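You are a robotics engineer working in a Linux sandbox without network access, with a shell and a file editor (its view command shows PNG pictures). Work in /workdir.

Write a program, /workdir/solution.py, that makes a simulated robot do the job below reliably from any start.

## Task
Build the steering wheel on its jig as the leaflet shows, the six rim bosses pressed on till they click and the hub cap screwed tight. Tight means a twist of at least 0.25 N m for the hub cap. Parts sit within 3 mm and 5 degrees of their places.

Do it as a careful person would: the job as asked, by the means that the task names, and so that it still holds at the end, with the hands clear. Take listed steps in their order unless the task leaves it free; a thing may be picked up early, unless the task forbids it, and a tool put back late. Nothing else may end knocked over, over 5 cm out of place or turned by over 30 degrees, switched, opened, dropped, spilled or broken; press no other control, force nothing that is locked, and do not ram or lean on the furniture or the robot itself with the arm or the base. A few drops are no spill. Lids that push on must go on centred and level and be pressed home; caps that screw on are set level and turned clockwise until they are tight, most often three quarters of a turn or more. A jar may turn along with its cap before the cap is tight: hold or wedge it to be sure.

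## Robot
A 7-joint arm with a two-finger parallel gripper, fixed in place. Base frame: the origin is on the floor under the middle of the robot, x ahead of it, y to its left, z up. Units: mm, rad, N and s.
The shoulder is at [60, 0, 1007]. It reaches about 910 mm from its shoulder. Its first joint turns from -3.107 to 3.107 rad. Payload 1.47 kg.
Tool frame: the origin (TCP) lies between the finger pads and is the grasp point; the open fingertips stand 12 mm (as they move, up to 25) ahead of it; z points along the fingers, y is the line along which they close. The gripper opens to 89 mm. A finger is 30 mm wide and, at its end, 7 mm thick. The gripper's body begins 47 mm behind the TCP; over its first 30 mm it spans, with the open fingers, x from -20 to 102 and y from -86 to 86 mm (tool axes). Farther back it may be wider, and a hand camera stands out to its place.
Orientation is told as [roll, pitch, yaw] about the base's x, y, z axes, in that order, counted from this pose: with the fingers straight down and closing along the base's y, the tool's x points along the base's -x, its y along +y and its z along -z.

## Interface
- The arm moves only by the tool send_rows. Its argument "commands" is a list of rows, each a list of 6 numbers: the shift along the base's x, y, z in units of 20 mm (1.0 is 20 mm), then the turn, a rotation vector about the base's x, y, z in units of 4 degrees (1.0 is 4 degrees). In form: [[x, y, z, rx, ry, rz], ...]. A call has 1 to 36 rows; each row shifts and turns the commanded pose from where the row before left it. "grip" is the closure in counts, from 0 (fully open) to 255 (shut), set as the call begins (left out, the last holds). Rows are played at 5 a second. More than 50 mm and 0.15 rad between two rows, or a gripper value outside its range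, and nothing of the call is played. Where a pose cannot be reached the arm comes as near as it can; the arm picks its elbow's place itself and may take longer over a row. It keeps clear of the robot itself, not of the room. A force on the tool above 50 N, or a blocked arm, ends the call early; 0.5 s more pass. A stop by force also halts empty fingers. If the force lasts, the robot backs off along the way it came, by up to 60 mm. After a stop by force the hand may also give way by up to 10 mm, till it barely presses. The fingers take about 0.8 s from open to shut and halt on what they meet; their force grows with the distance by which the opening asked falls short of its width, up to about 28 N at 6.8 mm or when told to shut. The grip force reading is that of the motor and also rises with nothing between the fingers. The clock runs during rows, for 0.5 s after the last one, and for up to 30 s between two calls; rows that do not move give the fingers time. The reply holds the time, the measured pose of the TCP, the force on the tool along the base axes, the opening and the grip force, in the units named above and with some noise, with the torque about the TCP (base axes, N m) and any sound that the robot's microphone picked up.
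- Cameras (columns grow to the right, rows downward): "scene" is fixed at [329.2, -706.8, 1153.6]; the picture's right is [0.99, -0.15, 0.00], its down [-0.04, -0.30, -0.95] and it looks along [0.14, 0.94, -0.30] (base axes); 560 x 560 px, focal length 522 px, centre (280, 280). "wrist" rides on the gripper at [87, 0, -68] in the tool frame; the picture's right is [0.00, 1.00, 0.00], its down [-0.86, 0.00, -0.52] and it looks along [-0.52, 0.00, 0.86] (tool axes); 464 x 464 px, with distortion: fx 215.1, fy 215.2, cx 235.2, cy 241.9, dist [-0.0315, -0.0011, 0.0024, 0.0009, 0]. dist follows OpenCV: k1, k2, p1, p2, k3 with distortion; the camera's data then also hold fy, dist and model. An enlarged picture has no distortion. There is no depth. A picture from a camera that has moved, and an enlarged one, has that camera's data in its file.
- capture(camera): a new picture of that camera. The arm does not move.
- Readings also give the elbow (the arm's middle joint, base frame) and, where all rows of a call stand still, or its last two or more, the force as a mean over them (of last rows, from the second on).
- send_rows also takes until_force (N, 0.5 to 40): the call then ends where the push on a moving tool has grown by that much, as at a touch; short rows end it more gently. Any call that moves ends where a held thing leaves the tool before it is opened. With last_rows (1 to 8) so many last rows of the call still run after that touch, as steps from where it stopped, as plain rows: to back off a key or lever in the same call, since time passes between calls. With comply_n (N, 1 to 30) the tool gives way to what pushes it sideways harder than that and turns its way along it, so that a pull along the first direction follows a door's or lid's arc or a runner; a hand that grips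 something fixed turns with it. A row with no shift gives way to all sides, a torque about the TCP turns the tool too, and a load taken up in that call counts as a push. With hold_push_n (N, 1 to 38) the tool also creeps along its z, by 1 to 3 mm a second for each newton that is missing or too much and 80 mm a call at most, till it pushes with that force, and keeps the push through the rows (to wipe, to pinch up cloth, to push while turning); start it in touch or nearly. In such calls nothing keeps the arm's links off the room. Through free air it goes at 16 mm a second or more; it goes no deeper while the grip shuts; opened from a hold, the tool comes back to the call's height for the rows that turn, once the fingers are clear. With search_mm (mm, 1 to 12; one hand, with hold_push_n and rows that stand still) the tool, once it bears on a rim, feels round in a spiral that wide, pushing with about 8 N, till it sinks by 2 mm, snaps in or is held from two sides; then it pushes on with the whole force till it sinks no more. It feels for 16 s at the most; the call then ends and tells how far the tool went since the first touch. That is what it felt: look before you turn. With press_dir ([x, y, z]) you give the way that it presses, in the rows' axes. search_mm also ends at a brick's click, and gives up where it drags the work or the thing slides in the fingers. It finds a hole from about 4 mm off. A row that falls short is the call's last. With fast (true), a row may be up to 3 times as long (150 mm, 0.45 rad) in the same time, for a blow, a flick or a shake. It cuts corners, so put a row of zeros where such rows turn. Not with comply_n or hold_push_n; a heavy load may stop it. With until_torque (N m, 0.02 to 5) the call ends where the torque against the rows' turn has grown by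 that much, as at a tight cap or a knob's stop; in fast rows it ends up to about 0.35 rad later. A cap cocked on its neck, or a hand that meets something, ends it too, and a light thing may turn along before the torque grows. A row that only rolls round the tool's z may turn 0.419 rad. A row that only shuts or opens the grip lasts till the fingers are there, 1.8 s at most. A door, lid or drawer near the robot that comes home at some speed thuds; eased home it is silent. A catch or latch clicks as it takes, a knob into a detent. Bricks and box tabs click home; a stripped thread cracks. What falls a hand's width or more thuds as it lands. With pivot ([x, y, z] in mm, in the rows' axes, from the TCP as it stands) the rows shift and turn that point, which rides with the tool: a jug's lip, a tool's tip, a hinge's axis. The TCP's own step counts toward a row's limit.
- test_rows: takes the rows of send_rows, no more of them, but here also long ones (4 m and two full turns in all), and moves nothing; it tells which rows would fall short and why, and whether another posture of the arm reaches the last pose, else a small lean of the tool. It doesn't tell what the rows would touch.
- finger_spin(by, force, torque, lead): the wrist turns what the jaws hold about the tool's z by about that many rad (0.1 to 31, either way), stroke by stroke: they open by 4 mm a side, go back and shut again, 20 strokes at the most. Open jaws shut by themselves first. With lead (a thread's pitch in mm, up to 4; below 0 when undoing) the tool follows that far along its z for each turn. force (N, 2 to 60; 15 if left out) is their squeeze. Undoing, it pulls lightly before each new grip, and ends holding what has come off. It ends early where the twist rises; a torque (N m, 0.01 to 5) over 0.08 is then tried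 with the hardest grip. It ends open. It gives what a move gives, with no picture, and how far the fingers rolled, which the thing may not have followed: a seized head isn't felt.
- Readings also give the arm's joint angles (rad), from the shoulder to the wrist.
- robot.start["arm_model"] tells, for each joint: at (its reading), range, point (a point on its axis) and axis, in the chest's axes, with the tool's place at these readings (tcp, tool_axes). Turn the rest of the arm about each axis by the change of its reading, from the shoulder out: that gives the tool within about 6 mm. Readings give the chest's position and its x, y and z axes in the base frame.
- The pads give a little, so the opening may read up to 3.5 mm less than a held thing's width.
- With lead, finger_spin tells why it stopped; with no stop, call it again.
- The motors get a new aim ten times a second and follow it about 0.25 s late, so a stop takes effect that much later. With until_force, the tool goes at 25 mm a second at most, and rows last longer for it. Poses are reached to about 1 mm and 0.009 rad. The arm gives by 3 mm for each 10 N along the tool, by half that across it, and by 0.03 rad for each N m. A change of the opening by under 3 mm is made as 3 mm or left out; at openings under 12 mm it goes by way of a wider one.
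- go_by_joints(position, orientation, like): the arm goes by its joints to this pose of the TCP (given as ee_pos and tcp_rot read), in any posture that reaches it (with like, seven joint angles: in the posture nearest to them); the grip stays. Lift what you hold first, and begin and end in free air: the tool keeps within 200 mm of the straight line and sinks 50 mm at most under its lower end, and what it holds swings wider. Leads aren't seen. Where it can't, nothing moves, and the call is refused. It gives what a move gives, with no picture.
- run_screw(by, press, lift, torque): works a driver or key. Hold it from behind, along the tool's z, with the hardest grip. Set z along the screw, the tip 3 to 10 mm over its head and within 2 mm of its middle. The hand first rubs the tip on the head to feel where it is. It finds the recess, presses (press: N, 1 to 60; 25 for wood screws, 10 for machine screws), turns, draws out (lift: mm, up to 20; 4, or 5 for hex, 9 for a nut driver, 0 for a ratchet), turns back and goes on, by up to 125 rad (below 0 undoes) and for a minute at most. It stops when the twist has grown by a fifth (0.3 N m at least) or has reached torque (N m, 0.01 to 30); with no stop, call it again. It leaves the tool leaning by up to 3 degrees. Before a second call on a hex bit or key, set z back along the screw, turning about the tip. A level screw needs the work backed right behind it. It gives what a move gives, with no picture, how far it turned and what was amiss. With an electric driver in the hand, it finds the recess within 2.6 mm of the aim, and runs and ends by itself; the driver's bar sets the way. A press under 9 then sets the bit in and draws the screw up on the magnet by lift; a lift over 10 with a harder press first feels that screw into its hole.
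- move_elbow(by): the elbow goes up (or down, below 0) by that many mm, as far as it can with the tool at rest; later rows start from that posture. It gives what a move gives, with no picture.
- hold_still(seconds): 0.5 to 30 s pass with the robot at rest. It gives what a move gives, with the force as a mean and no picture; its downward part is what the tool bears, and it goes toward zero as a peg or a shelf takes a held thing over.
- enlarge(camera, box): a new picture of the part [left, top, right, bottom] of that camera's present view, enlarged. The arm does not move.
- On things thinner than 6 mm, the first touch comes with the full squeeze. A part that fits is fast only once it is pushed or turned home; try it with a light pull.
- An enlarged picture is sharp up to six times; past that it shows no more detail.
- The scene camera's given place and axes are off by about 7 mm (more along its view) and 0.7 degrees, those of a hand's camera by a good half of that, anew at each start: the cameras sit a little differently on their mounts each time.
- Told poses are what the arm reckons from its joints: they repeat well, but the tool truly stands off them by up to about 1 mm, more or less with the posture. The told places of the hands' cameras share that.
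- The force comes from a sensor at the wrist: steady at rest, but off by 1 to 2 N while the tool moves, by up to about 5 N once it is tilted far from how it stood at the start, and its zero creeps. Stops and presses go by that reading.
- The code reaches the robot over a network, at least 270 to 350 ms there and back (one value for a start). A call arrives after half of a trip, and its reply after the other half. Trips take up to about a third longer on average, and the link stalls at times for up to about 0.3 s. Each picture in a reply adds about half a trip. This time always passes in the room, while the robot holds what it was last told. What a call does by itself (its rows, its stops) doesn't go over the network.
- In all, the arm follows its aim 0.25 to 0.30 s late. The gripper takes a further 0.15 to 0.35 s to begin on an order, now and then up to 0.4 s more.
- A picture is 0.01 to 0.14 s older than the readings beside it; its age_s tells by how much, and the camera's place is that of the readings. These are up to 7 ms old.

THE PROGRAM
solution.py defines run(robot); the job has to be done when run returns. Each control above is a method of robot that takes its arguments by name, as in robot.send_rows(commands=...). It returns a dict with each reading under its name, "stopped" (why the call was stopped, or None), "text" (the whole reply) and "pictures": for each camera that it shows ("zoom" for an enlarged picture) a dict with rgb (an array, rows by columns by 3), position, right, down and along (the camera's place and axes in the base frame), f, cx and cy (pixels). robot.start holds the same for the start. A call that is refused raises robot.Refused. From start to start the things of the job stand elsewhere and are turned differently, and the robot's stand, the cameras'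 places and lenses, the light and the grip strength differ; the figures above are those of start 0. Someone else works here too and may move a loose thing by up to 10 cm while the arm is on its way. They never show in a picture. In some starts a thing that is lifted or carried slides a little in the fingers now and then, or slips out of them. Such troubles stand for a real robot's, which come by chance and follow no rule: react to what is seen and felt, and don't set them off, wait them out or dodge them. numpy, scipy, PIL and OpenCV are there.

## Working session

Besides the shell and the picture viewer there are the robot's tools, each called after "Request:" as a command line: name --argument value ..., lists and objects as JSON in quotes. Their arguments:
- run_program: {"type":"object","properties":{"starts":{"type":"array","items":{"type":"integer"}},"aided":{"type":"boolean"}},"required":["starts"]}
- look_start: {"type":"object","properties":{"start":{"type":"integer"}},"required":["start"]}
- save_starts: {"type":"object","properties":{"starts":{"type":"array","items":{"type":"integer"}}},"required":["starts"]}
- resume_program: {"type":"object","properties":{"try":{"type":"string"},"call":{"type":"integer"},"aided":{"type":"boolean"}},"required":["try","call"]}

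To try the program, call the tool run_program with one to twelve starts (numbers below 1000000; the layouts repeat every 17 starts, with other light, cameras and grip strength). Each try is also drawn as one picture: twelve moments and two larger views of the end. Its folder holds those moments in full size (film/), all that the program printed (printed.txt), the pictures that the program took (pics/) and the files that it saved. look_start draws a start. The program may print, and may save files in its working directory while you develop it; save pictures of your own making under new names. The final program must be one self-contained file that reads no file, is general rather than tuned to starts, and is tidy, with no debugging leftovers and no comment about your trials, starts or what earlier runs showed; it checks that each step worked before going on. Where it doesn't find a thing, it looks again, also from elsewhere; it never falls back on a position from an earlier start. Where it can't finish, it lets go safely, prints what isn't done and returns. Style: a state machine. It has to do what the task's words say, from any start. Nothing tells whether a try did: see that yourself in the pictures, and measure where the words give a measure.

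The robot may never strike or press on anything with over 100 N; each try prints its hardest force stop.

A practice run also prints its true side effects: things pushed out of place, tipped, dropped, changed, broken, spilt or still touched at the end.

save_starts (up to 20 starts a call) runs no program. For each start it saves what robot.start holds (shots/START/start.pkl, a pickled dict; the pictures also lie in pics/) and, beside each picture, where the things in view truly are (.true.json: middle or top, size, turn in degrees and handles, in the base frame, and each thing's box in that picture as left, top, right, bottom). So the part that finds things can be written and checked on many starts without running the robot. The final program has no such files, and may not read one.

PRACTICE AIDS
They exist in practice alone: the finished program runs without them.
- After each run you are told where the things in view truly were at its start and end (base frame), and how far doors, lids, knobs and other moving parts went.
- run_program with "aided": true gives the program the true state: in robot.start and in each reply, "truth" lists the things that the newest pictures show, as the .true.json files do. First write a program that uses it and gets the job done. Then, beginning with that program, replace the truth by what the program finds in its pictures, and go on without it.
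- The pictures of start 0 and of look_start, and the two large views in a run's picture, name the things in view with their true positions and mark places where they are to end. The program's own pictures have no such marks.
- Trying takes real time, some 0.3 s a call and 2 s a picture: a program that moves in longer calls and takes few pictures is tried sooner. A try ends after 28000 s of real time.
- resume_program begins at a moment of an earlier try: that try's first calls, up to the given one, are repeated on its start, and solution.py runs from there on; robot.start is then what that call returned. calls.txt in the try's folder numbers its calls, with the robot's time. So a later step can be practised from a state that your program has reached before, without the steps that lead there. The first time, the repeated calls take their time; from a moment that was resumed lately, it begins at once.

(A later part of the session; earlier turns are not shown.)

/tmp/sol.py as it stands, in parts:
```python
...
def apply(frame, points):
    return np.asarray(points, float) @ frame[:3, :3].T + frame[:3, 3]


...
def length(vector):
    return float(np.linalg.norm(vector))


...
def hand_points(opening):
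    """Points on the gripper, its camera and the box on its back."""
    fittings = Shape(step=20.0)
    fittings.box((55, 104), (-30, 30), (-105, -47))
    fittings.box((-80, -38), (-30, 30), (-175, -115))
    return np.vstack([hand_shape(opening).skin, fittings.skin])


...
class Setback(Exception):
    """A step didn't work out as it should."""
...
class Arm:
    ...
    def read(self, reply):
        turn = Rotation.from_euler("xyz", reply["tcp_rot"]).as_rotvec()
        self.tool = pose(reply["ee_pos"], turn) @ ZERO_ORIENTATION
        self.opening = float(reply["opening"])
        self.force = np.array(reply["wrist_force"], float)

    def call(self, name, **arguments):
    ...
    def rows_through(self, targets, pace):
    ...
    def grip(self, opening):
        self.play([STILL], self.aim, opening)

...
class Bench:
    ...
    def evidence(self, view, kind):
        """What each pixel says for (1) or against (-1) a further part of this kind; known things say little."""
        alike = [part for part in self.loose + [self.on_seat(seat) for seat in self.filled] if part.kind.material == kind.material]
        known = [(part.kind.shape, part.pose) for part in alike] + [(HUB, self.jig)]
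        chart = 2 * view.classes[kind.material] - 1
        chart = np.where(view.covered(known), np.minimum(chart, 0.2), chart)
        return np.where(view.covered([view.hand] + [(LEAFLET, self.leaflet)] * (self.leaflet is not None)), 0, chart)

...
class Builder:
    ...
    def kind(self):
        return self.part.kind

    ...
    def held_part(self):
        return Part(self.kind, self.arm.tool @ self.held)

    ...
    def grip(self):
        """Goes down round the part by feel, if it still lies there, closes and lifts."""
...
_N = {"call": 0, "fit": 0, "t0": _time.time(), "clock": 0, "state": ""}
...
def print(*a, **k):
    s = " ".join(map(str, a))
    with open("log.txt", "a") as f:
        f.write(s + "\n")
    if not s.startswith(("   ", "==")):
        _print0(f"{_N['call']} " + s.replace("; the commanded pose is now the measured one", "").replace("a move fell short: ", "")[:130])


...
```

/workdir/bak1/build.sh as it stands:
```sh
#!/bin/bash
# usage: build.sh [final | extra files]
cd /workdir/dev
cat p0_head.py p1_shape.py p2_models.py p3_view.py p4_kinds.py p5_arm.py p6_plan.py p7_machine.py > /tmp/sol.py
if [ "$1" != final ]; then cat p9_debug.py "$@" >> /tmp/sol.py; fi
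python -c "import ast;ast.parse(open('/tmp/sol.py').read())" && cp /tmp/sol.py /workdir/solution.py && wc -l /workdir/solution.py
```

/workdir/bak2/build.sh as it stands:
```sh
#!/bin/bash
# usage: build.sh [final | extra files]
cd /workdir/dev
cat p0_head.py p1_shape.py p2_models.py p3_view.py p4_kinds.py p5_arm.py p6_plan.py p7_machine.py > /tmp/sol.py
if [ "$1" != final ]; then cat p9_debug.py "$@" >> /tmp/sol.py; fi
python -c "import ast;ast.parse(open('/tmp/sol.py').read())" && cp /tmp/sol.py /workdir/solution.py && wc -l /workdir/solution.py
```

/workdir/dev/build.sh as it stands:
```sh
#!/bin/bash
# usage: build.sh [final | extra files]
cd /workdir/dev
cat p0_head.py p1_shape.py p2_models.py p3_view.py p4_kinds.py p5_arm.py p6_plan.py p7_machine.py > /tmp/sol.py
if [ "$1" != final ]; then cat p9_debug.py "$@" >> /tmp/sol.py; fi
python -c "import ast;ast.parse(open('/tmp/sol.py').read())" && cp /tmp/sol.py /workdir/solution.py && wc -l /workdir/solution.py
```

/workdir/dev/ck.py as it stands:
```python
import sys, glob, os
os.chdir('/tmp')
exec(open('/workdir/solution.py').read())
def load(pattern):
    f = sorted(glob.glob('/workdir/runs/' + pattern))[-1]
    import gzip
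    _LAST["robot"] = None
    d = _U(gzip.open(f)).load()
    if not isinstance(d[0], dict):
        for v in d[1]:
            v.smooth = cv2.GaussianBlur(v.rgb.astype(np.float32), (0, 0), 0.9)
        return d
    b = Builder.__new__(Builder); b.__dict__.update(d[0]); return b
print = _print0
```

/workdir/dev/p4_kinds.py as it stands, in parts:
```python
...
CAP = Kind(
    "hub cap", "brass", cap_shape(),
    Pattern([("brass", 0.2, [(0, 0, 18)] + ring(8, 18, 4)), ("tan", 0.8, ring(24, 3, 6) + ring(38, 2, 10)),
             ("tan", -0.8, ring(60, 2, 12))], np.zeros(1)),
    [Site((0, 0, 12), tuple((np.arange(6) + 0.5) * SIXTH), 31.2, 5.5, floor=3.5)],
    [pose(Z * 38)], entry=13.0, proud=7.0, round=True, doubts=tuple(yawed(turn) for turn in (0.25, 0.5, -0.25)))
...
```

```bash
cd /workdir/runs/023_start10; grep -v "^   fit.* wheel" log.txt | cut -c1-220 | head -70
```

```text
== choose real 0 
== drag real 0 
   #155 t252 send_ 19 {'grip': 254} p[563.  648.2 810.6] F[ 0.4  0.2 -0.4] Mz0.01 op0.0 q7 -0.29 
   fit105 spoke sup 0.21 n310 try0/2 d[-0.05 -0.17 -0.  ] r[-0.    0.    0.65] at[694.23 576.41 740.07] h159 up1.000
DRAG: the spoke isn't where it was
== recover real 7 
   #157 t254 send_ 1 {'grip': 163} p[564.1 647.9 811.1] F[ 0.4  0.7 -0.3] Mz0.0 op32.0 q7 -0.29 
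   #158 t256 send_ 5 {} p[550.8 631.9 845.4] F[0.7 0.9 0.1] Mz0.0 op32.0 q7 -0.337 
== survey real 10 
   #159 t260 send_ 5 {'grip': 1} p[585.3 589.6 967.3] F[ 0.8  0.6 -0.3] Mz0.01 op88.4 q7 -0.236 
   fit106 spoke sup 0.79 n373 try0/4 d[-1.07  0.99  0.  ] r[-0.    0.    0.07] at[685.6  574.53 740.07] h159 up1.000
== survey real 16 
== choose real 16 
== drag real 16 
   #162 t266 send_ 6 {'grip': 254} p[554.6 645.5 811.2] F[ 0.3  0.4 -0.6] Mz0.0 op0.0 q7 -0.229 
   fit107 spoke sup 0.80 n349 try1/4 d[-0.23 -1.29 -0.  ] r[-0.    0.    0.19] at[685.48 573.54 740.07] h159 up1.000
   #164 t269 send_ 8 {'until_force': 6} p[554.6 644.  771.6] F[0.7 0.4 0. ] Mz0.03 op0.0 q7 -0.236 
   #165 t273 send_ 17 {'until_force': 12} p[501.5 585.  771.6] F[ 0.5  0.9 -0.5] Mz-0.01 op0.0 q7 -0.447 
   #166 t275 send_ 5 {} p[501.6 584.8 811.2] F[ 0.4  0.5 -0.3] Mz0.0 op0.0 q7 -0.408 
== survey real 29 
   #167 t277 send_ 6 {'grip': 1} p[553.8 560.9 970.1] F[ 0.5  0.5 -0.6] Mz0.01 op88.4 q7 -0.194 
   fit108 spoke sup 0.81 n369 try0/4 d[-0.56 -0.39  0.  ] r[-0.    0.   -0.06] at[684.   635.   740.07] h-163 up1.000
== survey real 36 
== choose real 36 
== look real 36 spoke at [592.46 606.24 753.07] r807 fetch True lean 13 twist -0.58 open 34 site [145.94  -0.     4.91]
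   #170 t282 send_ 7 {'grip': 1} p[524.3 584.9 837.2] F[0.3 0.6 0. ] Mz-0.01 op88.4 q7 0.45 
   fit109 spoke sup 0.81 n351 try1/4 d[ 0.62 -0.93  0.  ] r[-0.   -0.   -0.04] at[684.64 634.01 740.07] h-163 up1.000
== grip real 38 
   #172 t285 send_ 3 {'grip': 158} p[533.3 586.5 798.7] F[ 0.2  0.6 -0.3] Mz-0.02 op34.3 q7 0.456 
   fit110 spoke sup 0.89 n354 try0/4 d[ 0.15 -0.11  0.  ] r[-0.   -0.    0.03] at[684.78 633.95 740.07] h-163 up1.000
   #174 t288 send_ 8 {'until_force': 6} p[539.6 589.  768.9] F[ 0.5  0.5 -0.2] Mz0.0 op34.3 q7 0.469 
   #175 t290 send_ 1 {'grip': 254} p[539.8 588.7 768.9] F[ 0.5  0.4 -0.3] Mz-0.01 op19.0 q7 0.469 
   #176 t292 send_ 4 {} p[540.  588.8 801. ] F[ 0.4  0.5 -0.6] Mz-0.02 op19.0 q7 0.471 
== carry real 48 
   fit111 spoke sup 0.91 n304 try0/1 d[ 0.13 -0.06 -0.7 ] r[ 0.87 -0.37 -0.21] at[684.83 634.84 771.64] h-162 up1.000
== park real 49 
   #178 t294 send_ 6 {} p[422.3 457.7 800.8] F[ 0.4  0.7 -0.3] Mz-0.01 op19.0 q7 0.281 
   fit112 spoke sup 0.92 n302 try0/1 d[-0.35  0.03  0.81] r[0.48 0.31 0.15] at[566.5  503.32 771.46] h-162 up1.000
   #180 t296 send_ 1 {} p[421.9 457.4 796.8] F[ 0.4  0.8 -0.6] Mz-0.01 op19.0 q7 0.29 
   #181 t301 send_ 21 {'until_force': 6} p[422.1 457.8 768.8] F[ 0.3  0.5 -0.1] Mz0.0 op19.0 q7 0.271 stopped in row 21: TOUCH
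   gap -0.2
   #182 t303 send_ 1 {'grip': 163} p[422.  457.7 768.8] F[ 0.2  0.5 -0.4] Mz0.0 op32.3 q7 0.272 
   #183 t304 send_ 3 {} p[406.1 453.6 836.9] F[ 0.2  0.5 -0.4] Mz-0.02 op32.3 q7 0.363 
   #184 t306 send_ 1 {'grip': 1} p[406.3 453.6 836.6] F[ 0.5  0.6 -0.1] Mz0.0 op88.7 q7 0.363 
   fit113 spoke sup 0.86 n342 try0/4 d[0.34 0.24 0.  ] r[-0.   -0.   -0.02] at[567.02 503.29 740.07] h-162 up1.000
== choose real 65 
== look real 65 spoke at [475.66 473.95 753.07] r630 fetch False lean 0 twist 2.62 open 32 site [68.5 -0.   3. ]
   #186 t313 send_ 26 {'grip': 1} p[502.3 482.6 836.4] F[ 0.4  0.5 -0.3] Mz0.01 op88.7 q7 -2.691 
   fit114 spoke sup 0.88 n384 try0/4 d[-0.76  1.88  0.  ] r[-0.    0.   -0.06] at[566.29 505.07 740.07] h-162 up1.000
== grip real 71 
   #188 t316 send_ 3 {'grip': 163} p[500.7 484.5 798.1] F[-0.1  0.5 -0.1] Mz0.02 op31.6 q7 -2.684 
   fit115 spoke sup 0.90 n403 try0/4 d[ 0.01 -0.03  0.  ] r[-0.    0.    0.05] at[566.27 505.11 740.07] h-162 up1.000
   #190 t319 send_ 8 {'until_force': 6} p[500.7 484.3 766.3] F[ 0.2  0.3 -0.3] Mz0.0 op31.6 q7 -2.684 
   #191 t320 send_ 1 {'grip': 254} p[500.8 484.2 766.5] F[ 0.2  0.2 -0.3] Mz0.02 op17.3 q7 -2.684 
   #192 t322 send_ 4 {} p[500.2 484.  798.9] F[ 0.4  0.7 -0.4] Mz0.01 op17.3 q7 -2.677 
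== carry real 79 
   fit116 spoke sup 0.88 n343 try0/4 d[0.24 0.14 0.26] r[-0.15  0.08  0.39] at[565.91 504.21 772.9 ] h-163 up1.000
   #194 t327 send_ 17 {} p[441.6 217.8 825.9] F[ 0.2  0.3 -0.7] Mz0.01 op17.3 q7 -1.141 
== give_up real 84 
   #195 t330 send_ 17 {'until_force': 5} p[442.  218.3 795.4] F[ 0.3  0.3 -0.4] Mz0.01 op16.7 q7 -1.227 stopped in row 10: TOUCH
   #196 t331 send_ 1 {'grip': 167} p[442.  218.4 795.5] F[ 0.3  0.3 -0.4] Mz0.01 op30.3 q7 -1.227 
   #197 t334 send_ 8 {} p[442.7 217.6 875.3] F[ 0.4  0.7 -0.3] Mz0.01 op30.3 q7 -1.073 
spoke: NOT DONE, 1 of 6 not fitted
rim segment: NOT DONE, 6 of 6 not fitted
rim boss: NOT DONE, 6 of 6 not fitted
hub cap: NOT DONE, 1 of 1 not fitted
```

```bash
cd /workdir/dev; cat > x_drop.py <<'F'


_R = np.random.default_rng(int(_time.time() * 1000) % 100000)
_travel0 = Builder.travel
_N["drops"] = 0


def _travel(self, tool, opening=None):
    if _N["state"] != "carry" or _R.random() > (0.7 if self.kind is CAP else 0.3) or _N["drops"] >= 8:
        return _travel0(self, tool, opening)
    _N["drops"] += 1
    arm = self.arm
    points = np.vstack([hand_points(round(arm.opening)), apply(self.held, self.kind.shape.hull)])
    route = self.bench.route(arm.aim, tool, points)
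    rows = arm.rows_through(route, 46.0)
    k = max(1, len(rows) - int(_R.integers(3, 9)))
    arm.call("send_rows", commands=rows[:k][:36])
    arm.call("send_rows", commands=rows[k:k + 4], grip=int((89.3 - self.grasp.width - 14) / 0.351))
    arm.aim = arm.tool
    print(f"DROP {self.kind.name} rjig {length((self.held_part.middle - self.bench.jig[:3, 3])[:2]):.0f}")
    arm.grip(0)
    raise Setback("dropped")


Builder.travel = _travel
F
./build.sh x_drop.py
```

```text
1934 /workdir/solution.py
```

Request:
run_program --starts '[0,1,2,3,4,5]'

```text
start 0: the program ran to its end; ended at 1406 s after 738 calls; force stops 0; side effects: none; picture: runs/024_start0/film.png
truly, at the start (base frame, mm): wheel spoke middle [128.0, 434.0, 753.0], turned 108.0 degrees; wheel spoke middle [29.0, 527.0, 753.0], turned -134.0 degrees; wheel spoke middle [-30.0, 705.0, 753.0], turned -33.0 degrees; wheel spoke middle [232.0, 601.0, 753.0], turned -131.0 degrees; wheel spoke middle [174.0, 643.0, 753.0], turned -135.0 degrees; wheel spoke middle [76.0, 789.0, 753.0], turned -178.0 degrees; rim segment middle [582.0, -10.0, 750.0], turned -41.0 degrees; rim segment middle [549.0, 286.0, 750.0], turned 6.0 degrees; rim segment middle [497.0, 58.0, 750.0], turned 87.0 degrees; rim segment middle [574.0, 169.0, 750.0], turned 140.0 degrees; rim segment middle [773.0, 235.0, 750.0], turned -114.0 degrees; rim segment middle [719.0, -83.0, 750.0], turned 135.0 degrees; rim boss middle [596.0, 93.0, 746.0], turned 96.0 degrees; rim boss middle [391.0, 97.0, 746.0], turned 121.0 degrees; rim boss middle [723.0, 115.0, 746.0], turned 141.0 degrees; rim boss middle [634.0, 247.0, 746.0], turned 88.0 degrees
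truly, at the end (base frame, mm): wheel spoke middle [371.0, 438.0, 772.0], turned 75.0 degrees; wheel spoke middle [439.0, 371.0, 771.0], turned 15.0 degrees; wheel spoke middle [280.0, 414.0, 771.0], turned 135.0 degrees; wheel spoke middle [321.0, 254.0, 771.0], turned -105.0 degrees; wheel spoke middle [255.0, 322.0, 771.0], turned -165.0 degrees; wheel spoke middle [413.0, 279.0, 771.0], turned -45.0 degrees; rim segment middle [373.0, 247.0, 768.0], turned -75.0 degrees; rim segment middle [446.0, 319.0, 768.0], turned -15.0 degrees; rim segment middle [247.0, 373.0, 768.0], turned 165.0 degrees; rim segment middle [320.0, 445.0, 768.0], turned 105.0 degrees; rim segment middle [420.0, 419.0, 768.0], turned 45.0 degrees; rim segment middle [274.0, 273.0, 768.0], turned -136.0 degrees; rim boss middle [422.0, 270.0, 784.0], turned 116.0 degrees; rim boss middle [242.0, 319.0, 784.0], turned 165.0 degrees; rim boss middle [270.0, 423.0, 784.0], turned -168.0 degrees; rim boss middle [451.0, 374.0, 784.0], turned 109.0 degrees
60 GRIP: the spoke has been moved
75 SEEK spoke at [176.05 639.23 759.87] call 75 support 0.69 middle [173.51 641.58 752.6 ] up 1.00 low -0.5 rjig 342
81 SEEK spoke at [161.55 503.19 759.87] call 81 support 0.74 middle [161.6  498.89 752.7 ] up 1.00 low -0.3 rjig 240
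163 DROP spoke rjig 96
164 CARRY: dropped
181 SEEK spoke at [572.4  172.84 759.87] call 181 support 0.11 middle [560.1  253.34 755.72] up -0.01 low -9.2 rjig 233
187 SEEK spoke at [549.62 286.33 759.87] call 187 support 0.11 middle [559.26 252.75 762.43] up -0.16 low -1.6 rjig 232
193 SEEK spoke at [418.59 270.94 759.87] call 193 support 0.62 middle [411.81 284.81 780.41] up 0.99 low 19.8 rjig 90
201 SEEK rim segment at [572.4  172.84 759.87] call 201 support 0.76 middle [574.27 168.72 749.08] up 1.00 low -0.5 rjig 289
207 SEEK rim segment at [549.62 286.33 759.87] call 207 support 0.66 middle [549.3  285.94 749.2 ] up 1.00 low -0.2 rjig 211
276 DROP rim segment rjig 36
277 CARRY: dropped
288 SEEK rim segment at [391.46 235.67 759.87] call 288 support 0.69 middle [391.07 240.41 766.13] up 0.84 low 11.6 rjig 115
370 DROP rim segment rjig 76
371 CARRY: dropped
382 SEEK rim segment at [428.04 212.41 759.87] call 382 support 0.66 middle [410.67 251.66 787.04] up 1.00 low 37.0 rjig 114
605 DROP hub cap rjig 69
606 CARRY: dropped
621 SEEK hub cap at [362.48 521.67 759.87] call 621 support 0.15 middle [375.88 394.93 781.6 ] up 1.00 low 26.5 rjig 57
650 SEEK hub cap at [353.23 534.18 759.87] call 650 support 0.26 middle [389.92 434.85 787.01] up 0.99 low 28.1 rjig 99
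667 SEEK hub cap at [383.14 523.03 759.87] call 667 support 0.23 middle [335.17 422.81 782.45] up -0.97 low 29.1 rjig 77
684 SEEK hub cap at [360.68 528.06 759.87] call 684 support 0.14 middle [376.49 506.07 787.11] up 0.05 low 1.3 rjig 163
712 SEEK hub cap at [373.52 519.19 759.87] call 712 support 0.15 middle [371.72 399.98 794.46] up 0.96 low 29.4 rjig 59
736 No further hub cap is to be found.
738 spoke: done
738 rim segment: done
738 rim boss: done
738 hub cap: NOT DONE, 1 of 1 not fitted

start 1: the program ran to its end; ended at 346 s after 195 calls; force stops 0; side effects: wheel spoke is still touched; picture: runs/024_start1/film.png
truly, at the start (base frame, mm): wheel spoke middle [345.0, 309.0, 753.0], turned -178.0 degrees; wheel spoke middle [369.0, 403.0, 753.0], turned -169.0 degrees; wheel spoke middle [370.0, 574.0, 753.0], turned -59.0 degrees; wheel spoke middle [690.0, 367.0, 753.0], turned -77.0 degrees; wheel spoke middle [298.0, 184.0, 753.0], turned 55.0 degrees; wheel spoke middle [512.0, 591.0, 753.0], turned -97.0 degrees; rim segment middle [405.0, -506.0, 750.0], turned 167.0 degrees; rim segment middle [318.0, -309.0, 750.0], turned 2.0 degrees; rim segment middle [456.0, -276.0, 750.0], turned 128.0 degrees; rim segment middle [472.0, -173.0, 750.0], turned -97.0 degrees; rim segment middle [317.0, -184.0, 750.0], turned 102.0 degrees; rim segment middle [664.0, -267.0, 750.0], turned -113.0 degrees; rim boss middle [499.0, -373.0, 746.0], turned 163.0 degrees; rim boss middle [325.0, -83.0, 746.0], turned 55.0 degrees; rim boss middle [564.0, -244.0, 746.0], turned 164.0 degrees; rim boss middle [371.0, -331.0, 746.0], turned 81.0 degrees
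truly, at the end (base frame, mm): wheel spoke middle [358.0, 97.0, 771.0], turned 150.0 degrees; wheel spoke middle [358.0, 3.0, 771.0], turned -150.0 degrees; wheel spoke middle [429.0, 143.0, 946.0], turned 26.0 degrees; wheel spoke middle [690.0, 367.0, 753.0], turned -77.0 degrees; wheel spoke middle [523.0, 98.0, 771.0], turned 30.0 degrees; wheel spoke middle [512.0, 591.0, 753.0], turned -97.0 degrees; rim segment middle [405.0, -506.0, 750.0], turned 167.0 degrees; rim segment middle [318.0, -309.0, 750.0], turned 2.0 degrees; rim segment middle [456.0, -276.0, 750.0], turned 128.0 degrees; rim segment middle [472.0, -173.0, 750.0], turned -97.0 degrees; rim segment middle [317.0, -184.0, 750.0], turned 102.0 degrees; rim segment middle [664.0, -267.0, 750.0], turned -113.0 degrees; rim boss middle [499.0, -373.0, 746.0], turned 163.0 degrees; rim boss middle [325.0, -83.0, 746.0], turned 55.0 degrees; rim boss middle [564.0, -244.0, 746.0], turned 164.0 degrees; rim boss middle [371.0, -331.0, 746.0], turned 81.0 degrees
123 DROP spoke rjig 96
124 CARRY: dropped
137 SEEK spoke at [544.94  21.64 760.27] call 137 support 0.56 middle [531.12  22.26 766.6 ] up -0.98 low 9.0 rjig 95
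155 SEEK spoke at [722.26 262.52 760.27] call 155 support 0.00 
158 SEEK: None
170 SEEK spoke at [576.09  27.45 760.27] call 170 support 0.64 middle [530.88  22.79 766.19] up -0.98 low 8.5 rjig 95
179 PARK: None
182 PARK: None
185 PARK: None
187 PARK: None
189 PARK: None
191 PARK: None
195 spoke: NOT DONE, 3 of 6 not fitted
195 rim segment: NOT DONE, 6 of 6 not fitted
195 rim boss: NOT DONE, 6 of 6 not fitted
195 hub cap: NOT DONE, 1 of 1 not fitted

start 2: the program ran to its end; ended at 1263 s after 678 calls; force stops 0; side effects: none; picture: runs/024_start2/film.png
truly, at the start (base frame, mm): wheel spoke middle [581.0, 521.0, 753.0], turned 18.0 degrees; wheel spoke middle [360.0, 355.0, 753.0], turned -167.0 degrees; wheel spoke middle [341.0, 529.0, 753.0], turned 124.0 degrees; wheel spoke middle [562.0, 220.0, 753.0], turned -154.0 degrees; wheel spoke middle [545.0, 325.0, 753.0], turned 178.0 degrees; wheel spoke middle [624.0, 427.0, 753.0], turned 178.0 degrees; rim segment middle [340.0, -177.0, 750.0], turned -174.0 degrees; rim segment middle [326.0, -509.0, 750.0], turned 17.0 degrees; rim segment middle [621.0, -139.0, 750.0], turned 112.0 degrees; rim segment middle [614.0, -229.0, 750.0], turned -98.0 degrees; rim segment middle [675.0, -445.0, 750.0], turned 164.0 degrees; rim segment middle [465.0, -419.0, 750.0], turned -153.0 degrees; rim boss middle [336.0, -294.0, 746.0], turned 29.0 degrees; rim boss middle [284.0, -205.0, 746.0], turned 11.0 degrees; rim boss middle [637.0, -350.0, 746.0], turned -33.0 degrees; rim boss middle [462.0, -279.0, 746.0], turned -108.0 degrees
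truly, at the end (base frame, mm): wheel spoke middle [440.0, 95.0, 771.0], turned 90.0 degrees; wheel spoke middle [522.0, -47.0, 771.0], turned -30.0 degrees; wheel spoke middle [523.0, 48.0, 771.0], turned 30.0 degrees; wheel spoke middle [358.0, -48.0, 771.0], turned -150.0 degrees; wheel spoke middle [357.0, 48.0, 771.0], turned 150.0 degrees; wheel spoke middle [440.0, -95.0, 771.0], turned -90.0 degrees; rim segment middle [337.0, 0.0, 768.0], turned -180.0 degrees; rim segment middle [388.0, 89.0, 768.0], turned 119.0 degrees; rim segment middle [492.0, 90.0, 768.0], turned 60.0 degrees; rim segment middle [492.0, -89.0, 768.0], turned -60.0 degrees; rim segment middle [544.0, 0.0, 768.0], turned -1.0 degrees; rim segment middle [388.0, -90.0, 768.0], turned -120.0 degrees; rim boss middle [533.0, -54.0, 784.0], turned 73.0 degrees; rim boss middle [440.0, -108.0, 784.0], turned 36.0 degrees; rim boss middle [402.0, -47.0, 758.0], turned 165.0 degrees; rim boss middle [440.0, 108.0, 784.0], turned -57.0 degrees
76 LOOK: the spoke isn't where it was
146 DROP spoke rjig 185
147 CARRY: dropped
157 GRIP: the spoke has been moved
238 DROP rim segment rjig 124
239 CARRY: dropped
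256 SEEK rim segment at [ 621.79 -141.56  760.77] call 256 support 0.77 middle [ 622.47 -140.5   750.86] up 1.00 low 0.4 rjig 229
473 DROP rim boss rjig 110
474 CARRY: dropped
489 DROP rim boss rjig 108
490 CARRY: dropped
500 SEEK rim boss at [396.78 -49.59 760.77] call 500 support 0.25 middle [404.04 -50.16 762.  ] up 0.00 low 7.9 rjig 62
522 SEEK rim boss at [396.38 -64.66 760.77] call 522 support 0.24 middle [403.84 -49.05 760.38] up 0.10 low 5.7 rjig 61
548 DROP rim boss rjig 108
549 CARRY: dropped
559 SEEK rim boss at [400.46 -50.66 760.77] call 559 support 0.25 middle [404.35 -49.85 763.01] up -0.04 low 8.8 rjig 62
565 SEEK rim boss at [ 410.82 -121.08  760.77] call 565 support 0.29 middle [ 416.7  -113.74  785.34] up 0.30 low 29.9 rjig 116
579 SEEK rim boss at [ 418.31 -101.17  760.77] call 579 support 0.33 middle [ 416.2  -115.48  783.36] up 0.11 low 28.8 rjig 118
592 SEEK rim boss at [ 412.72 -164.92  760.77] call 592 support 0.32 middle [ 417.76 -112.71  788.79] up 0.05 low 34.3 rjig 115
598 SEEK rim boss at [395.99 -65.23 760.77] call 598 support 0.23 middle [405.6  -50.56 756.04] up -0.15 low 2.0 rjig 61
623 SEEK rim boss at [399.2  -49.82 760.77] call 623 support 0.29 middle [404.07 -50.68 760.32] up -0.02 low 6.0 rjig 62
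629 SEEK rim boss at [ 402.24 -125.83  760.77] call 629 support 0.33 middle [ 418.47 -118.38  783.99] up -0.21 low 29.7 rjig 120
657 SEEK rim boss at [ 412.84 -163.94  760.77] call 657 support 0.37 middle [ 413.05 -115.47  787.98] up -0.10 low 33.8 rjig 118
663 SEEK rim boss at [397.76 -65.13 760.77] call 663 support 0.27 middle [404.68 -51.56 760.63] up -0.14 low 6.4 rjig 63
676 No further rim boss is to be found.
678 spoke: done
678 rim segment: done
678 rim boss: NOT DONE, 2 of 6 not fitted
678 hub cap: NOT DONE, 1 of 1 not fitted

start 3: the program ran to its end; ended at 606 s after 301 calls; force stops 0; side effects: none; picture: runs/024_start3/film.png
truly, at the start (base frame, mm): wheel spoke middle [128.0, 438.0, 753.0], turned -137.0 degrees; wheel spoke middle [61.0, 536.0, 753.0], turned -110.0 degrees; wheel spoke middle [-9.0, 624.0, 753.0], turned 36.0 degrees; wheel spoke middle [239.0, 427.0, 753.0], turned 32.0 degrees; wheel spoke middle [298.0, 640.0, 753.0], turned -136.0 degrees; wheel spoke middle [198.0, 763.0, 753.0], turned 160.0 degrees; rim segment middle [387.0, 110.0, 750.0], turned 0.0 degrees; rim segment middle [510.0, 72.0, 750.0], turned 110.0 degrees; rim segment middle [556.0, -16.0, 750.0], turned -30.0 degrees; rim segment middle [619.0, 353.0, 750.0], turned 147.0 degrees; rim segment middle [769.0, -76.0, 750.0], turned -34.0 degrees; rim segment middle [719.0, 135.0, 750.0], turned -34.0 degrees; rim boss middle [596.0, -95.0, 746.0], turned 21.0 degrees; rim boss middle [833.0, 272.0, 746.0], turned -61.0 degrees; rim boss middle [667.0, 185.0, 746.0], turned 17.0 degrees; rim boss middle [749.0, 45.0, 746.0], turned 36.0 degrees
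truly, at the end (base frame, mm): wheel spoke middle [358.0, 220.0, 771.0], turned -105.0 degrees; wheel spoke middle [406.0, 403.0, 771.0], turned 75.0 degrees; wheel spoke middle [211.0, 386.0, 753.0], turned -73.0 degrees; wheel spoke middle [474.0, 336.0, 771.0], turned 15.0 degrees; wheel spoke middle [290.0, 287.0, 771.0], turned -165.0 degrees; wheel spoke middle [198.0, 763.0, 753.0], turned 160.0 degrees; rim segment middle [387.0, 110.0, 750.0], turned 0.0 degrees; rim segment middle [510.0, 72.0, 750.0], turned 110.0 degrees; rim segment middle [556.0, -16.0, 750.0], turned -30.0 degrees; rim segment middle [619.0, 353.0, 750.0], turned 147.0 degrees; rim segment middle [769.0, -76.0, 750.0], turned -34.0 degrees; rim segment middle [719.0, 135.0, 750.0], turned -34.0 degrees; rim boss middle [596.0, -95.0, 746.0], turned 21.0 degrees; rim boss middle [833.0, 272.0, 746.0], turned -61.0 degrees; rim boss middle [667.0, 185.0, 746.0], turned 17.0 degrees; rim boss middle [749.0, 45.0, 746.0], turned 36.0 degrees
80 DROP spoke rjig 96
81 CARRY: dropped
93 SEEK spoke at [139.88 437.3  760.27] call 93 support 0.69 middle [127.21 437.43 753.  ] up 1.00 low -0.5 rjig 284
99 SEEK spoke at [289.32 338.38 760.27] call 99 support 0.75 middle [285.03 337.18 764.97] up 1.00 low 11.5 rjig 100
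161 DROP spoke rjig 96
162 CARRY: dropped
175 SEEK spoke at [318.6  245.57 760.27] call 175 support 0.72 middle [326.75 267.21 780.3 ] up 0.86 low 11.7 rjig 70
181 SEEK rim segment at [388.54 116.2  760.27] call 181 support 0.74 middle [387.23 109.97 749.79] up 1.00 low -0.1 rjig 201
226 DROP spoke rjig 95
227 CARRY: dropped
242 SEEK spoke at [617.89 352.84 760.27] call 242 support 0.13 middle [607.58 333.3  763.5 ] up -0.06 low -3.9 rjig 227
250 SEEK spoke at [390.47 112.24 760.27] call 250 support 0.15 middle [384.15 142.49 758.78] up -0.02 low -6.7 rjig 168
256 SEEK spoke at [350.54 368.59 760.27] call 256 support 0.31 middle [407.58 323.55 791.  ] up 1.00 low 37.3 rjig 29
262 SEEK spoke at [449.22 275.7  760.27] call 262 support 0.69 middle [415.62 316.28 791.14] up 1.00 low 37.7 rjig 35
268 SEEK rim segment at [617.89 352.84 760.27] call 268 support 0.70 middle [618.97 352.74 749.47] up 1.00 low -0.4 rjig 241
276 SEEK rim segment at [390.47 112.24 760.27] call 276 support 0.72 middle [387.21 109.84 750.08] up 1.00 low -0.0 rjig 201
285 PARK: None
288 PARK: None
291 PARK: None
293 PARK: None
295 PARK: None
297 PARK: None
301 spoke: NOT DONE, 2 of 6 not fitted
301 rim segment: NOT DONE, 6 of 6 not fitted
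301 rim boss: NOT DONE, 6 of 6 not fitted
301 hub cap: NOT DONE, 1 of 1 not fitted

start 4: the program ran to its end; ended at 2157 s after 1081 calls; force stops 0; side effects: none; picture: runs/024_start4/film.png
truly, at the start (base frame, mm): wheel spoke middle [356.0, 347.0, 753.0], turned -156.0 degrees; wheel spoke middle [373.0, 498.0, 753.0], turned 172.0 degrees; wheel spoke middle [370.0, 624.0, 753.0], turned 162.0 degrees; wheel spoke middle [573.0, 407.0, 753.0], turned -173.0 degrees; wheel spoke middle [612.0, 492.0, 753.0], turned 180.0 degrees; wheel spoke middle [537.0, 636.0, 753.0], turned 49.0 degrees; rim segment middle [331.0, -396.0, 750.0], turned -16.0 degrees; rim segment middle [479.0, -193.0, 750.0], turned -71.0 degrees; rim segment middle [616.0, -150.0, 750.0], turned 131.0 degrees; rim segment middle [465.0, -56.0, 750.0], turned -55.0 degrees; rim segment middle [632.0, 50.0, 750.0], turned -159.0 degrees; rim segment middle [565.0, -300.0, 750.0], turned 83.0 degrees; rim boss middle [418.0, -300.0, 746.0], turned 7.0 degrees; rim boss middle [324.0, -270.0, 746.0], turned -5.0 degrees; rim boss middle [319.0, 12.0, 746.0], turned 103.0 degrees; rim boss middle [364.0, -45.0, 746.0], turned 40.0 degrees
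truly, at the end (base frame, mm): wheel spoke middle [358.0, 102.0, 771.0], turned -150.0 degrees; wheel spoke middle [373.0, 498.0, 753.0], turned 172.0 degrees; wheel spoke middle [523.0, 198.0, 771.0], turned 30.0 degrees; wheel spoke middle [516.0, 352.0, 753.0], turned 167.0 degrees; wheel spoke middle [612.0, 492.0, 753.0], turned 180.0 degrees; wheel spoke middle [537.0, 636.0, 753.0], turned 49.0 degrees; rim segment middle [331.0, -396.0, 750.0], turned -16.0 degrees; rim segment middle [479.0, -193.0, 750.0], turned -71.0 degrees; rim segment middle [616.0, -150.0, 750.0], turned 131.0 degrees; rim segment middle [465.0, -56.0, 750.0], turned -55.0 degrees; rim segment middle [632.0, 50.0, 750.0], turned -159.0 degrees; rim segment middle [565.0, -300.0, 750.0], turned 83.0 degrees; rim boss middle [418.0, -300.0, 746.0], turned 7.0 degrees; rim boss middle [324.0, -270.0, 746.0], turned -5.0 degrees; rim boss middle [319.0, 12.0, 746.0], turned 103.0 degrees; rim boss middle [364.0, -45.0, 746.0], turned 40.0 degrees
214
807 LOOK: None
822 SEEK spoke at [532.06 350.59 760.67] call 822 support 0.82 middle [516.03 351.58 752.65] up -0.99 low -0.6 rjig 214
823 LOOK: None
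838 SEEK spoke at [532.88 350.36 760.67] call 838 support 0.77 middle [516.29 351.6  752.59] up -0.99 low -0.6 rjig 214
839 LOOK: None
854 SEEK spoke at [532.74 350.23 760.67] call 854 support 0.78 middle [516.19 351.62 752.82] up -0.99 low -0.4 rjig 214
855 LOOK: None
870 SEEK spoke at [531.47 351.   760.67] call 870 support 0.78 middle [516.31 351.64 752.41] up -0.99 low -0.8 rjig 214
871 LOOK: None
886 SEEK spoke at [532.2  350.34 760.67] call 886 support 0.75 middle [516.33 351.59 752.27] up -1.00 low -0.9 rjig 214
887 LOOK: None
902 SEEK spoke at [530.59 351.08 760.67] call 902 support 0.81 middle [516.31 351.6  752.5 ] up -0.99 low -0.7 rjig 214
903 LOOK: None
918 SEEK spoke at [532.79 350.25 760.67] call 918 support 0.78 middle [515.99 351.68 752.56] up -0.99 low -0.6 rjig 214
919 LOOK: None
934 SEEK spoke at [531.83 350.72 760.67] call 934 support 0.80 middle [515.9  351.73 752.43] up -0.99 low -0.8 rjig 214
935 LOOK: None
950 SEEK spoke at [530.39 351.29 760.67] call 950 support 0.80 middle [516.17 351.76 752.66] up -0.99 low -0.6 rjig 214
951 LOOK: None
966 SEEK spoke at [531.98 350.67 760.67] call 966 support 0.73 middle [516.35 351.8  752.74] up -1.00 low -0.5 rjig 214
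967 LOOK: None
982 SEEK spoke at [533.46 350.16 760.67] call 982 support 0.80 middle [515.99 351.61 752.49] up -1.00 low -0.7 rjig 214
983 LOOK: None
998 SEEK spoke at [531.53 350.6  760.67] call 998 support 0.80 middle [516.22 351.59 752.51] up -0.99 low -0.7 rjig 214
999 LOOK: None
1014 SEEK spoke at [532.62 350.44 760.67] call 1014 support 0.77 middle [516.3  351.67 752.56] up -1.00 low -0.7 rjig 214
1015 LOOK: None
1030 SEEK spoke at [532.41 350.68 760.67] call 1030 support 0.77 middle [516.44 351.85 752.59] up -1.00 low -0.6 rjig 214
1031 LOOK: None
1046 SEEK spoke at [533.93 350.2  760.67] call 1046 support 0.76 middle [516.43 351.61 752.37] up -1.00 low -0.8 rjig 214
1047 LOOK: None
1062 SEEK spoke at [533.3  349.86 760.67] call 1062 support 0.77 middle [516.25 351.57 752.46] up -1.00 low -0.7 rjig 214
1063 LOOK: None
1078 SEEK spoke at [532.26 350.6  760.67] call 1078 support 0.77 middle [516.11 351.46 753.01] up -0.99 low -0.2 rjig 214
1079 LOOK: None
1081 spoke: NOT DONE, 4 of 6 not fitted
1081 rim segment: NOT DONE, 6 of 6 not fitted
1081 rim boss: NOT DONE, 6 of 6 not fitted
1081 hub cap: NOT DONE, 1 of 1 not fitted

start 5: the program ran to its end; ended at 953 s after 609 calls; force stops 0; side effects: none; picture: runs/024_start5/film.png
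truly, at the start (base frame, mm): wheel spoke middle [186.0, 414.0, 753.0], turned -12.0 degrees; wheel spoke middle [44.0, 516.0, 753.0], turned -131.0 degrees; wheel spoke middle [-66.0, 641.0, 753.0], turned -100.0 degrees; wheel spoke middle [309.0, 605.0, 753.0], turned 40.0 degrees; wheel spoke middle [224.0, 630.0, 753.0], turned -137.0 degrees; wheel spoke middle [128.0, 725.0, 753.0], turned 105.0 degrees; rim segment middle [383.0, 80.0, 750.0], turned 17.0 degrees; rim segment middle [527.0, 9.0, 750.0], turned 83.0 degrees; rim segment middle [798.0, -11.0, 750.0], turned -157.0 degrees; rim segment middle [785.0, 273.0, 750.0], turned -37.0 degrees; rim segment middle [616.0, 356.0, 750.0], turned 34.0 degrees; rim segment middle [486.0, 153.0, 750.0], turned -111.0 degrees; rim boss middle [656.0, 144.0, 746.0], turned -99.0 degrees; rim boss middle [664.0, -10.0, 746.0], turned -30.0 degrees; rim boss middle [830.0, 144.0, 746.0], turned 158.0 degrees; rim boss middle [529.0, 210.0, 746.0], turned 124.0 degrees
truly, at the end (base frame, mm): wheel spoke middle [450.0, 244.0, 771.0], turned -45.0 degrees; wheel spoke middle [290.0, 287.0, 771.0], turned -165.0 degrees; wheel spoke middle [406.0, 403.0, 771.0], turned 75.0 degrees; wheel spoke middle [357.0, 219.0, 771.0], turned -105.0 degrees; wheel spoke middle [473.0, 335.0, 771.0], turned 15.0 degrees; rim segment middle [355.0, 411.0, 768.0], turned 105.0 degrees; rim segment middle [454.0, 383.0, 768.0], turned 45.0 degrees; rim segment middle [482.0, 284.0, 768.0], turned -14.0 degrees; rim segment middle [409.0, 211.0, 768.0], turned -75.0 degrees; rim boss middle [409.0, 415.0, 784.0], turned -61.0 degrees; rim boss middle [830.0, 144.0, 746.0], turned 158.0 degrees; rim boss middle [452.0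, 18.0, 746.0], turned 113.0 degrees; rim boss middle [486.0, 339.0, 784.0], turned -77.0 degrees; rim boss middle [459.0, 234.0, 784.0], turned 50.0 degrees; hub cap middle [393.0, 544.0, 752.0], turned 31.0 degrees
55 LOOK: the spoke isn't where it was
67 SEEK spoke at [-54.42 688.68 759.97] call 67 support 0.00 
73 SEEK spoke at [339.24 636.73 759.97] call 73 support 0.78 middle [308.38 605.25 753.04] up 1.00 low -0.2 rjig 303
170 GRIP: the spoke has been moved
264 DROP rim segment rjig 156
265 CARRY: dropped
281 DROP rim segment rjig 104
282 CARRY: dropped
381 DROP rim boss rjig 108
382 CARRY: dropped
448 DROP rim boss rjig 132
449 CARRY: dropped
493 DROP rim boss rjig 109
494 CARRY: dropped
593 PARK: stopped in row 25: the arm was blocked
596 PARK: stopped in row 3: the arm was blocked
599 PARK: stopped in row 4: the arm was blocked (hand on something outside)
601 PARK: stopped in row 4: the arm was blocked (hand on something outside)
603 PARK: stopped in row 4: the arm was blocked
605 PARK: stopped in row 4: the arm was blocked
609 spoke: done
609 rim segment: done
609 rim boss: NOT DONE, 2 of 6 not fitted
609 hub cap: NOT DONE, 1 of 1 not fitted
```

```bash
cd /workdir/dev; cat > /tmp/v1.py <<'F'
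exec(open('/workdir/dev/ck.py').read())
rows=[]
for pat in sys.argv[2:]:
    B,views,kind,place=load(pat)
    ims=[np.clip((v.rgb/255.)**0.75*255,0,255).astype(np.uint8) for v in views]
    ev=B.evidence(views[len(views)//2],kind); ims=(ims+[np.zeros_like(ims[0])])[:3]+[np.repeat(np.uint8(127+127*ev)[...,None],3,2)]
    rows.append(np.hstack([cv2.resize(i,(348,348),interpolation=cv2.INTER_AREA) for i in ims]))
cv2.imwrite(sys.argv[1],np.vstack(rows)[...,::-1])
F
python /tmp/v1.py /tmp/m.png '024_start0/seek0650.pk' '024_start2/seek0500.pk' '024_start2/seek0592.pk' '024_start1/seek0170.pk'; ls ../runs/024_start5/seek* ../runs/024_start4/seek* | head -5; grep -n "SEEK\|LOOK\|DROP\|PARK" ../runs/024_start4/log.txt | head -6 | cut -c1-200; grep -A12 "== look" ../runs/024_start4/log.txt | tail -16 | cut -c1-330
```

```text
../runs/024_start4/seek0111.pk
../runs/024_start4/seek0136.pk
../runs/024_start4/seek0182.pk
../runs/024_start4/seek0198.pk
../runs/024_start4/seek0214.pk
88:LOOK: the spoke isn't where it was
140:DROP spoke rjig 112
166:SEEK spoke at [530.71 276.16 760.67] call 111 support 0.58 middle [530.85 279.03 755.47] up -0.99 low 0.3 rjig 156
195:SEEK: a move fell short: None
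204:SEEK spoke at [518.96 265.63 760.67] call 136 support 0.80 middle [531.34 280.05 761.59] up 0.99 low 1.8 rjig 157
249:DROP spoke rjig 88
   fit895 spoke sup 0.88 n426 try0/4 d[ 0.56 -0.41  0.  ] r[ 0.   -0.   -0.69] at[475.82 565.03 740.67] h50 up1.000
   fit896 spoke sup 0.22 n436 try0/2 d[ 0.45 -0.15  0.  ] r[0.   0.   0.31] at[618.91 324.95 740.67] h166 up1.000
   fit897 spoke sup 0.17 n400 try0/2 d[-0.05 -0.34 -0.  ] r[-0.    0.    0.02] at[413.13 373.1  740.67] h-12 up1.000
   fit898 spoke sup 0.18 n462 try0/2 d[ 0.32  0.33 -0.  ] r[-0.    0.   -0.19] at[641.32 318.35 740.67] h162 up1.000
   fit899 spoke sup 0.82 n377 try0/4 d[-0.73 -0.54  0.  ] r[-0.    0.    0.49] at[469.56 486.05 740.67] h173 up1.000
--
== look real 2053 spoke at [374.42 498.5  753.67] r589 fetch False lean 0 twist -1.10 open 32 site [68.5 -0.   3. ]
   #1079 t2155 send_ 23 {'grip': 1} p[457.1 440.7 848.8] F[-0.4 -0.6 -0.6] Mz-0.05 op88.8 q7 0.45 out of reach, approached as far as the arm can: row 14 (row 14: joint 1 at its end (1 is at the shoulder); short by 8.0 mm and 0.105 rad)
LOOK: a move fell short: None
== give_up real 2058 
   #1080 t2156 send_ 1 {'grip': 0} p[456.7 440.2 849.3] F[-0.3 -0.6 -0.4] Mz-0.04 op88.8 q7 0.45 
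   #1081 t2157 send_ 8 {} p[458.4 439.4 872. ] F[-0.5 -0.5 -0.5] Mz-0.04 op88.8 q7 0.429 out of reach, approached as far as the arm can: row 3 (row 3: joint 1 at its end (1 is at the shoulder); short by 11.0 mm and 0.0 rad)
spoke: NOT DONE, 4 of 6 not fitted
rim segment: NOT DONE, 6 of 6 not fitted
rim boss: NOT DONE, 6 of 6 not fitted
hub cap: NOT DONE, 1 of 1 not fitted
```

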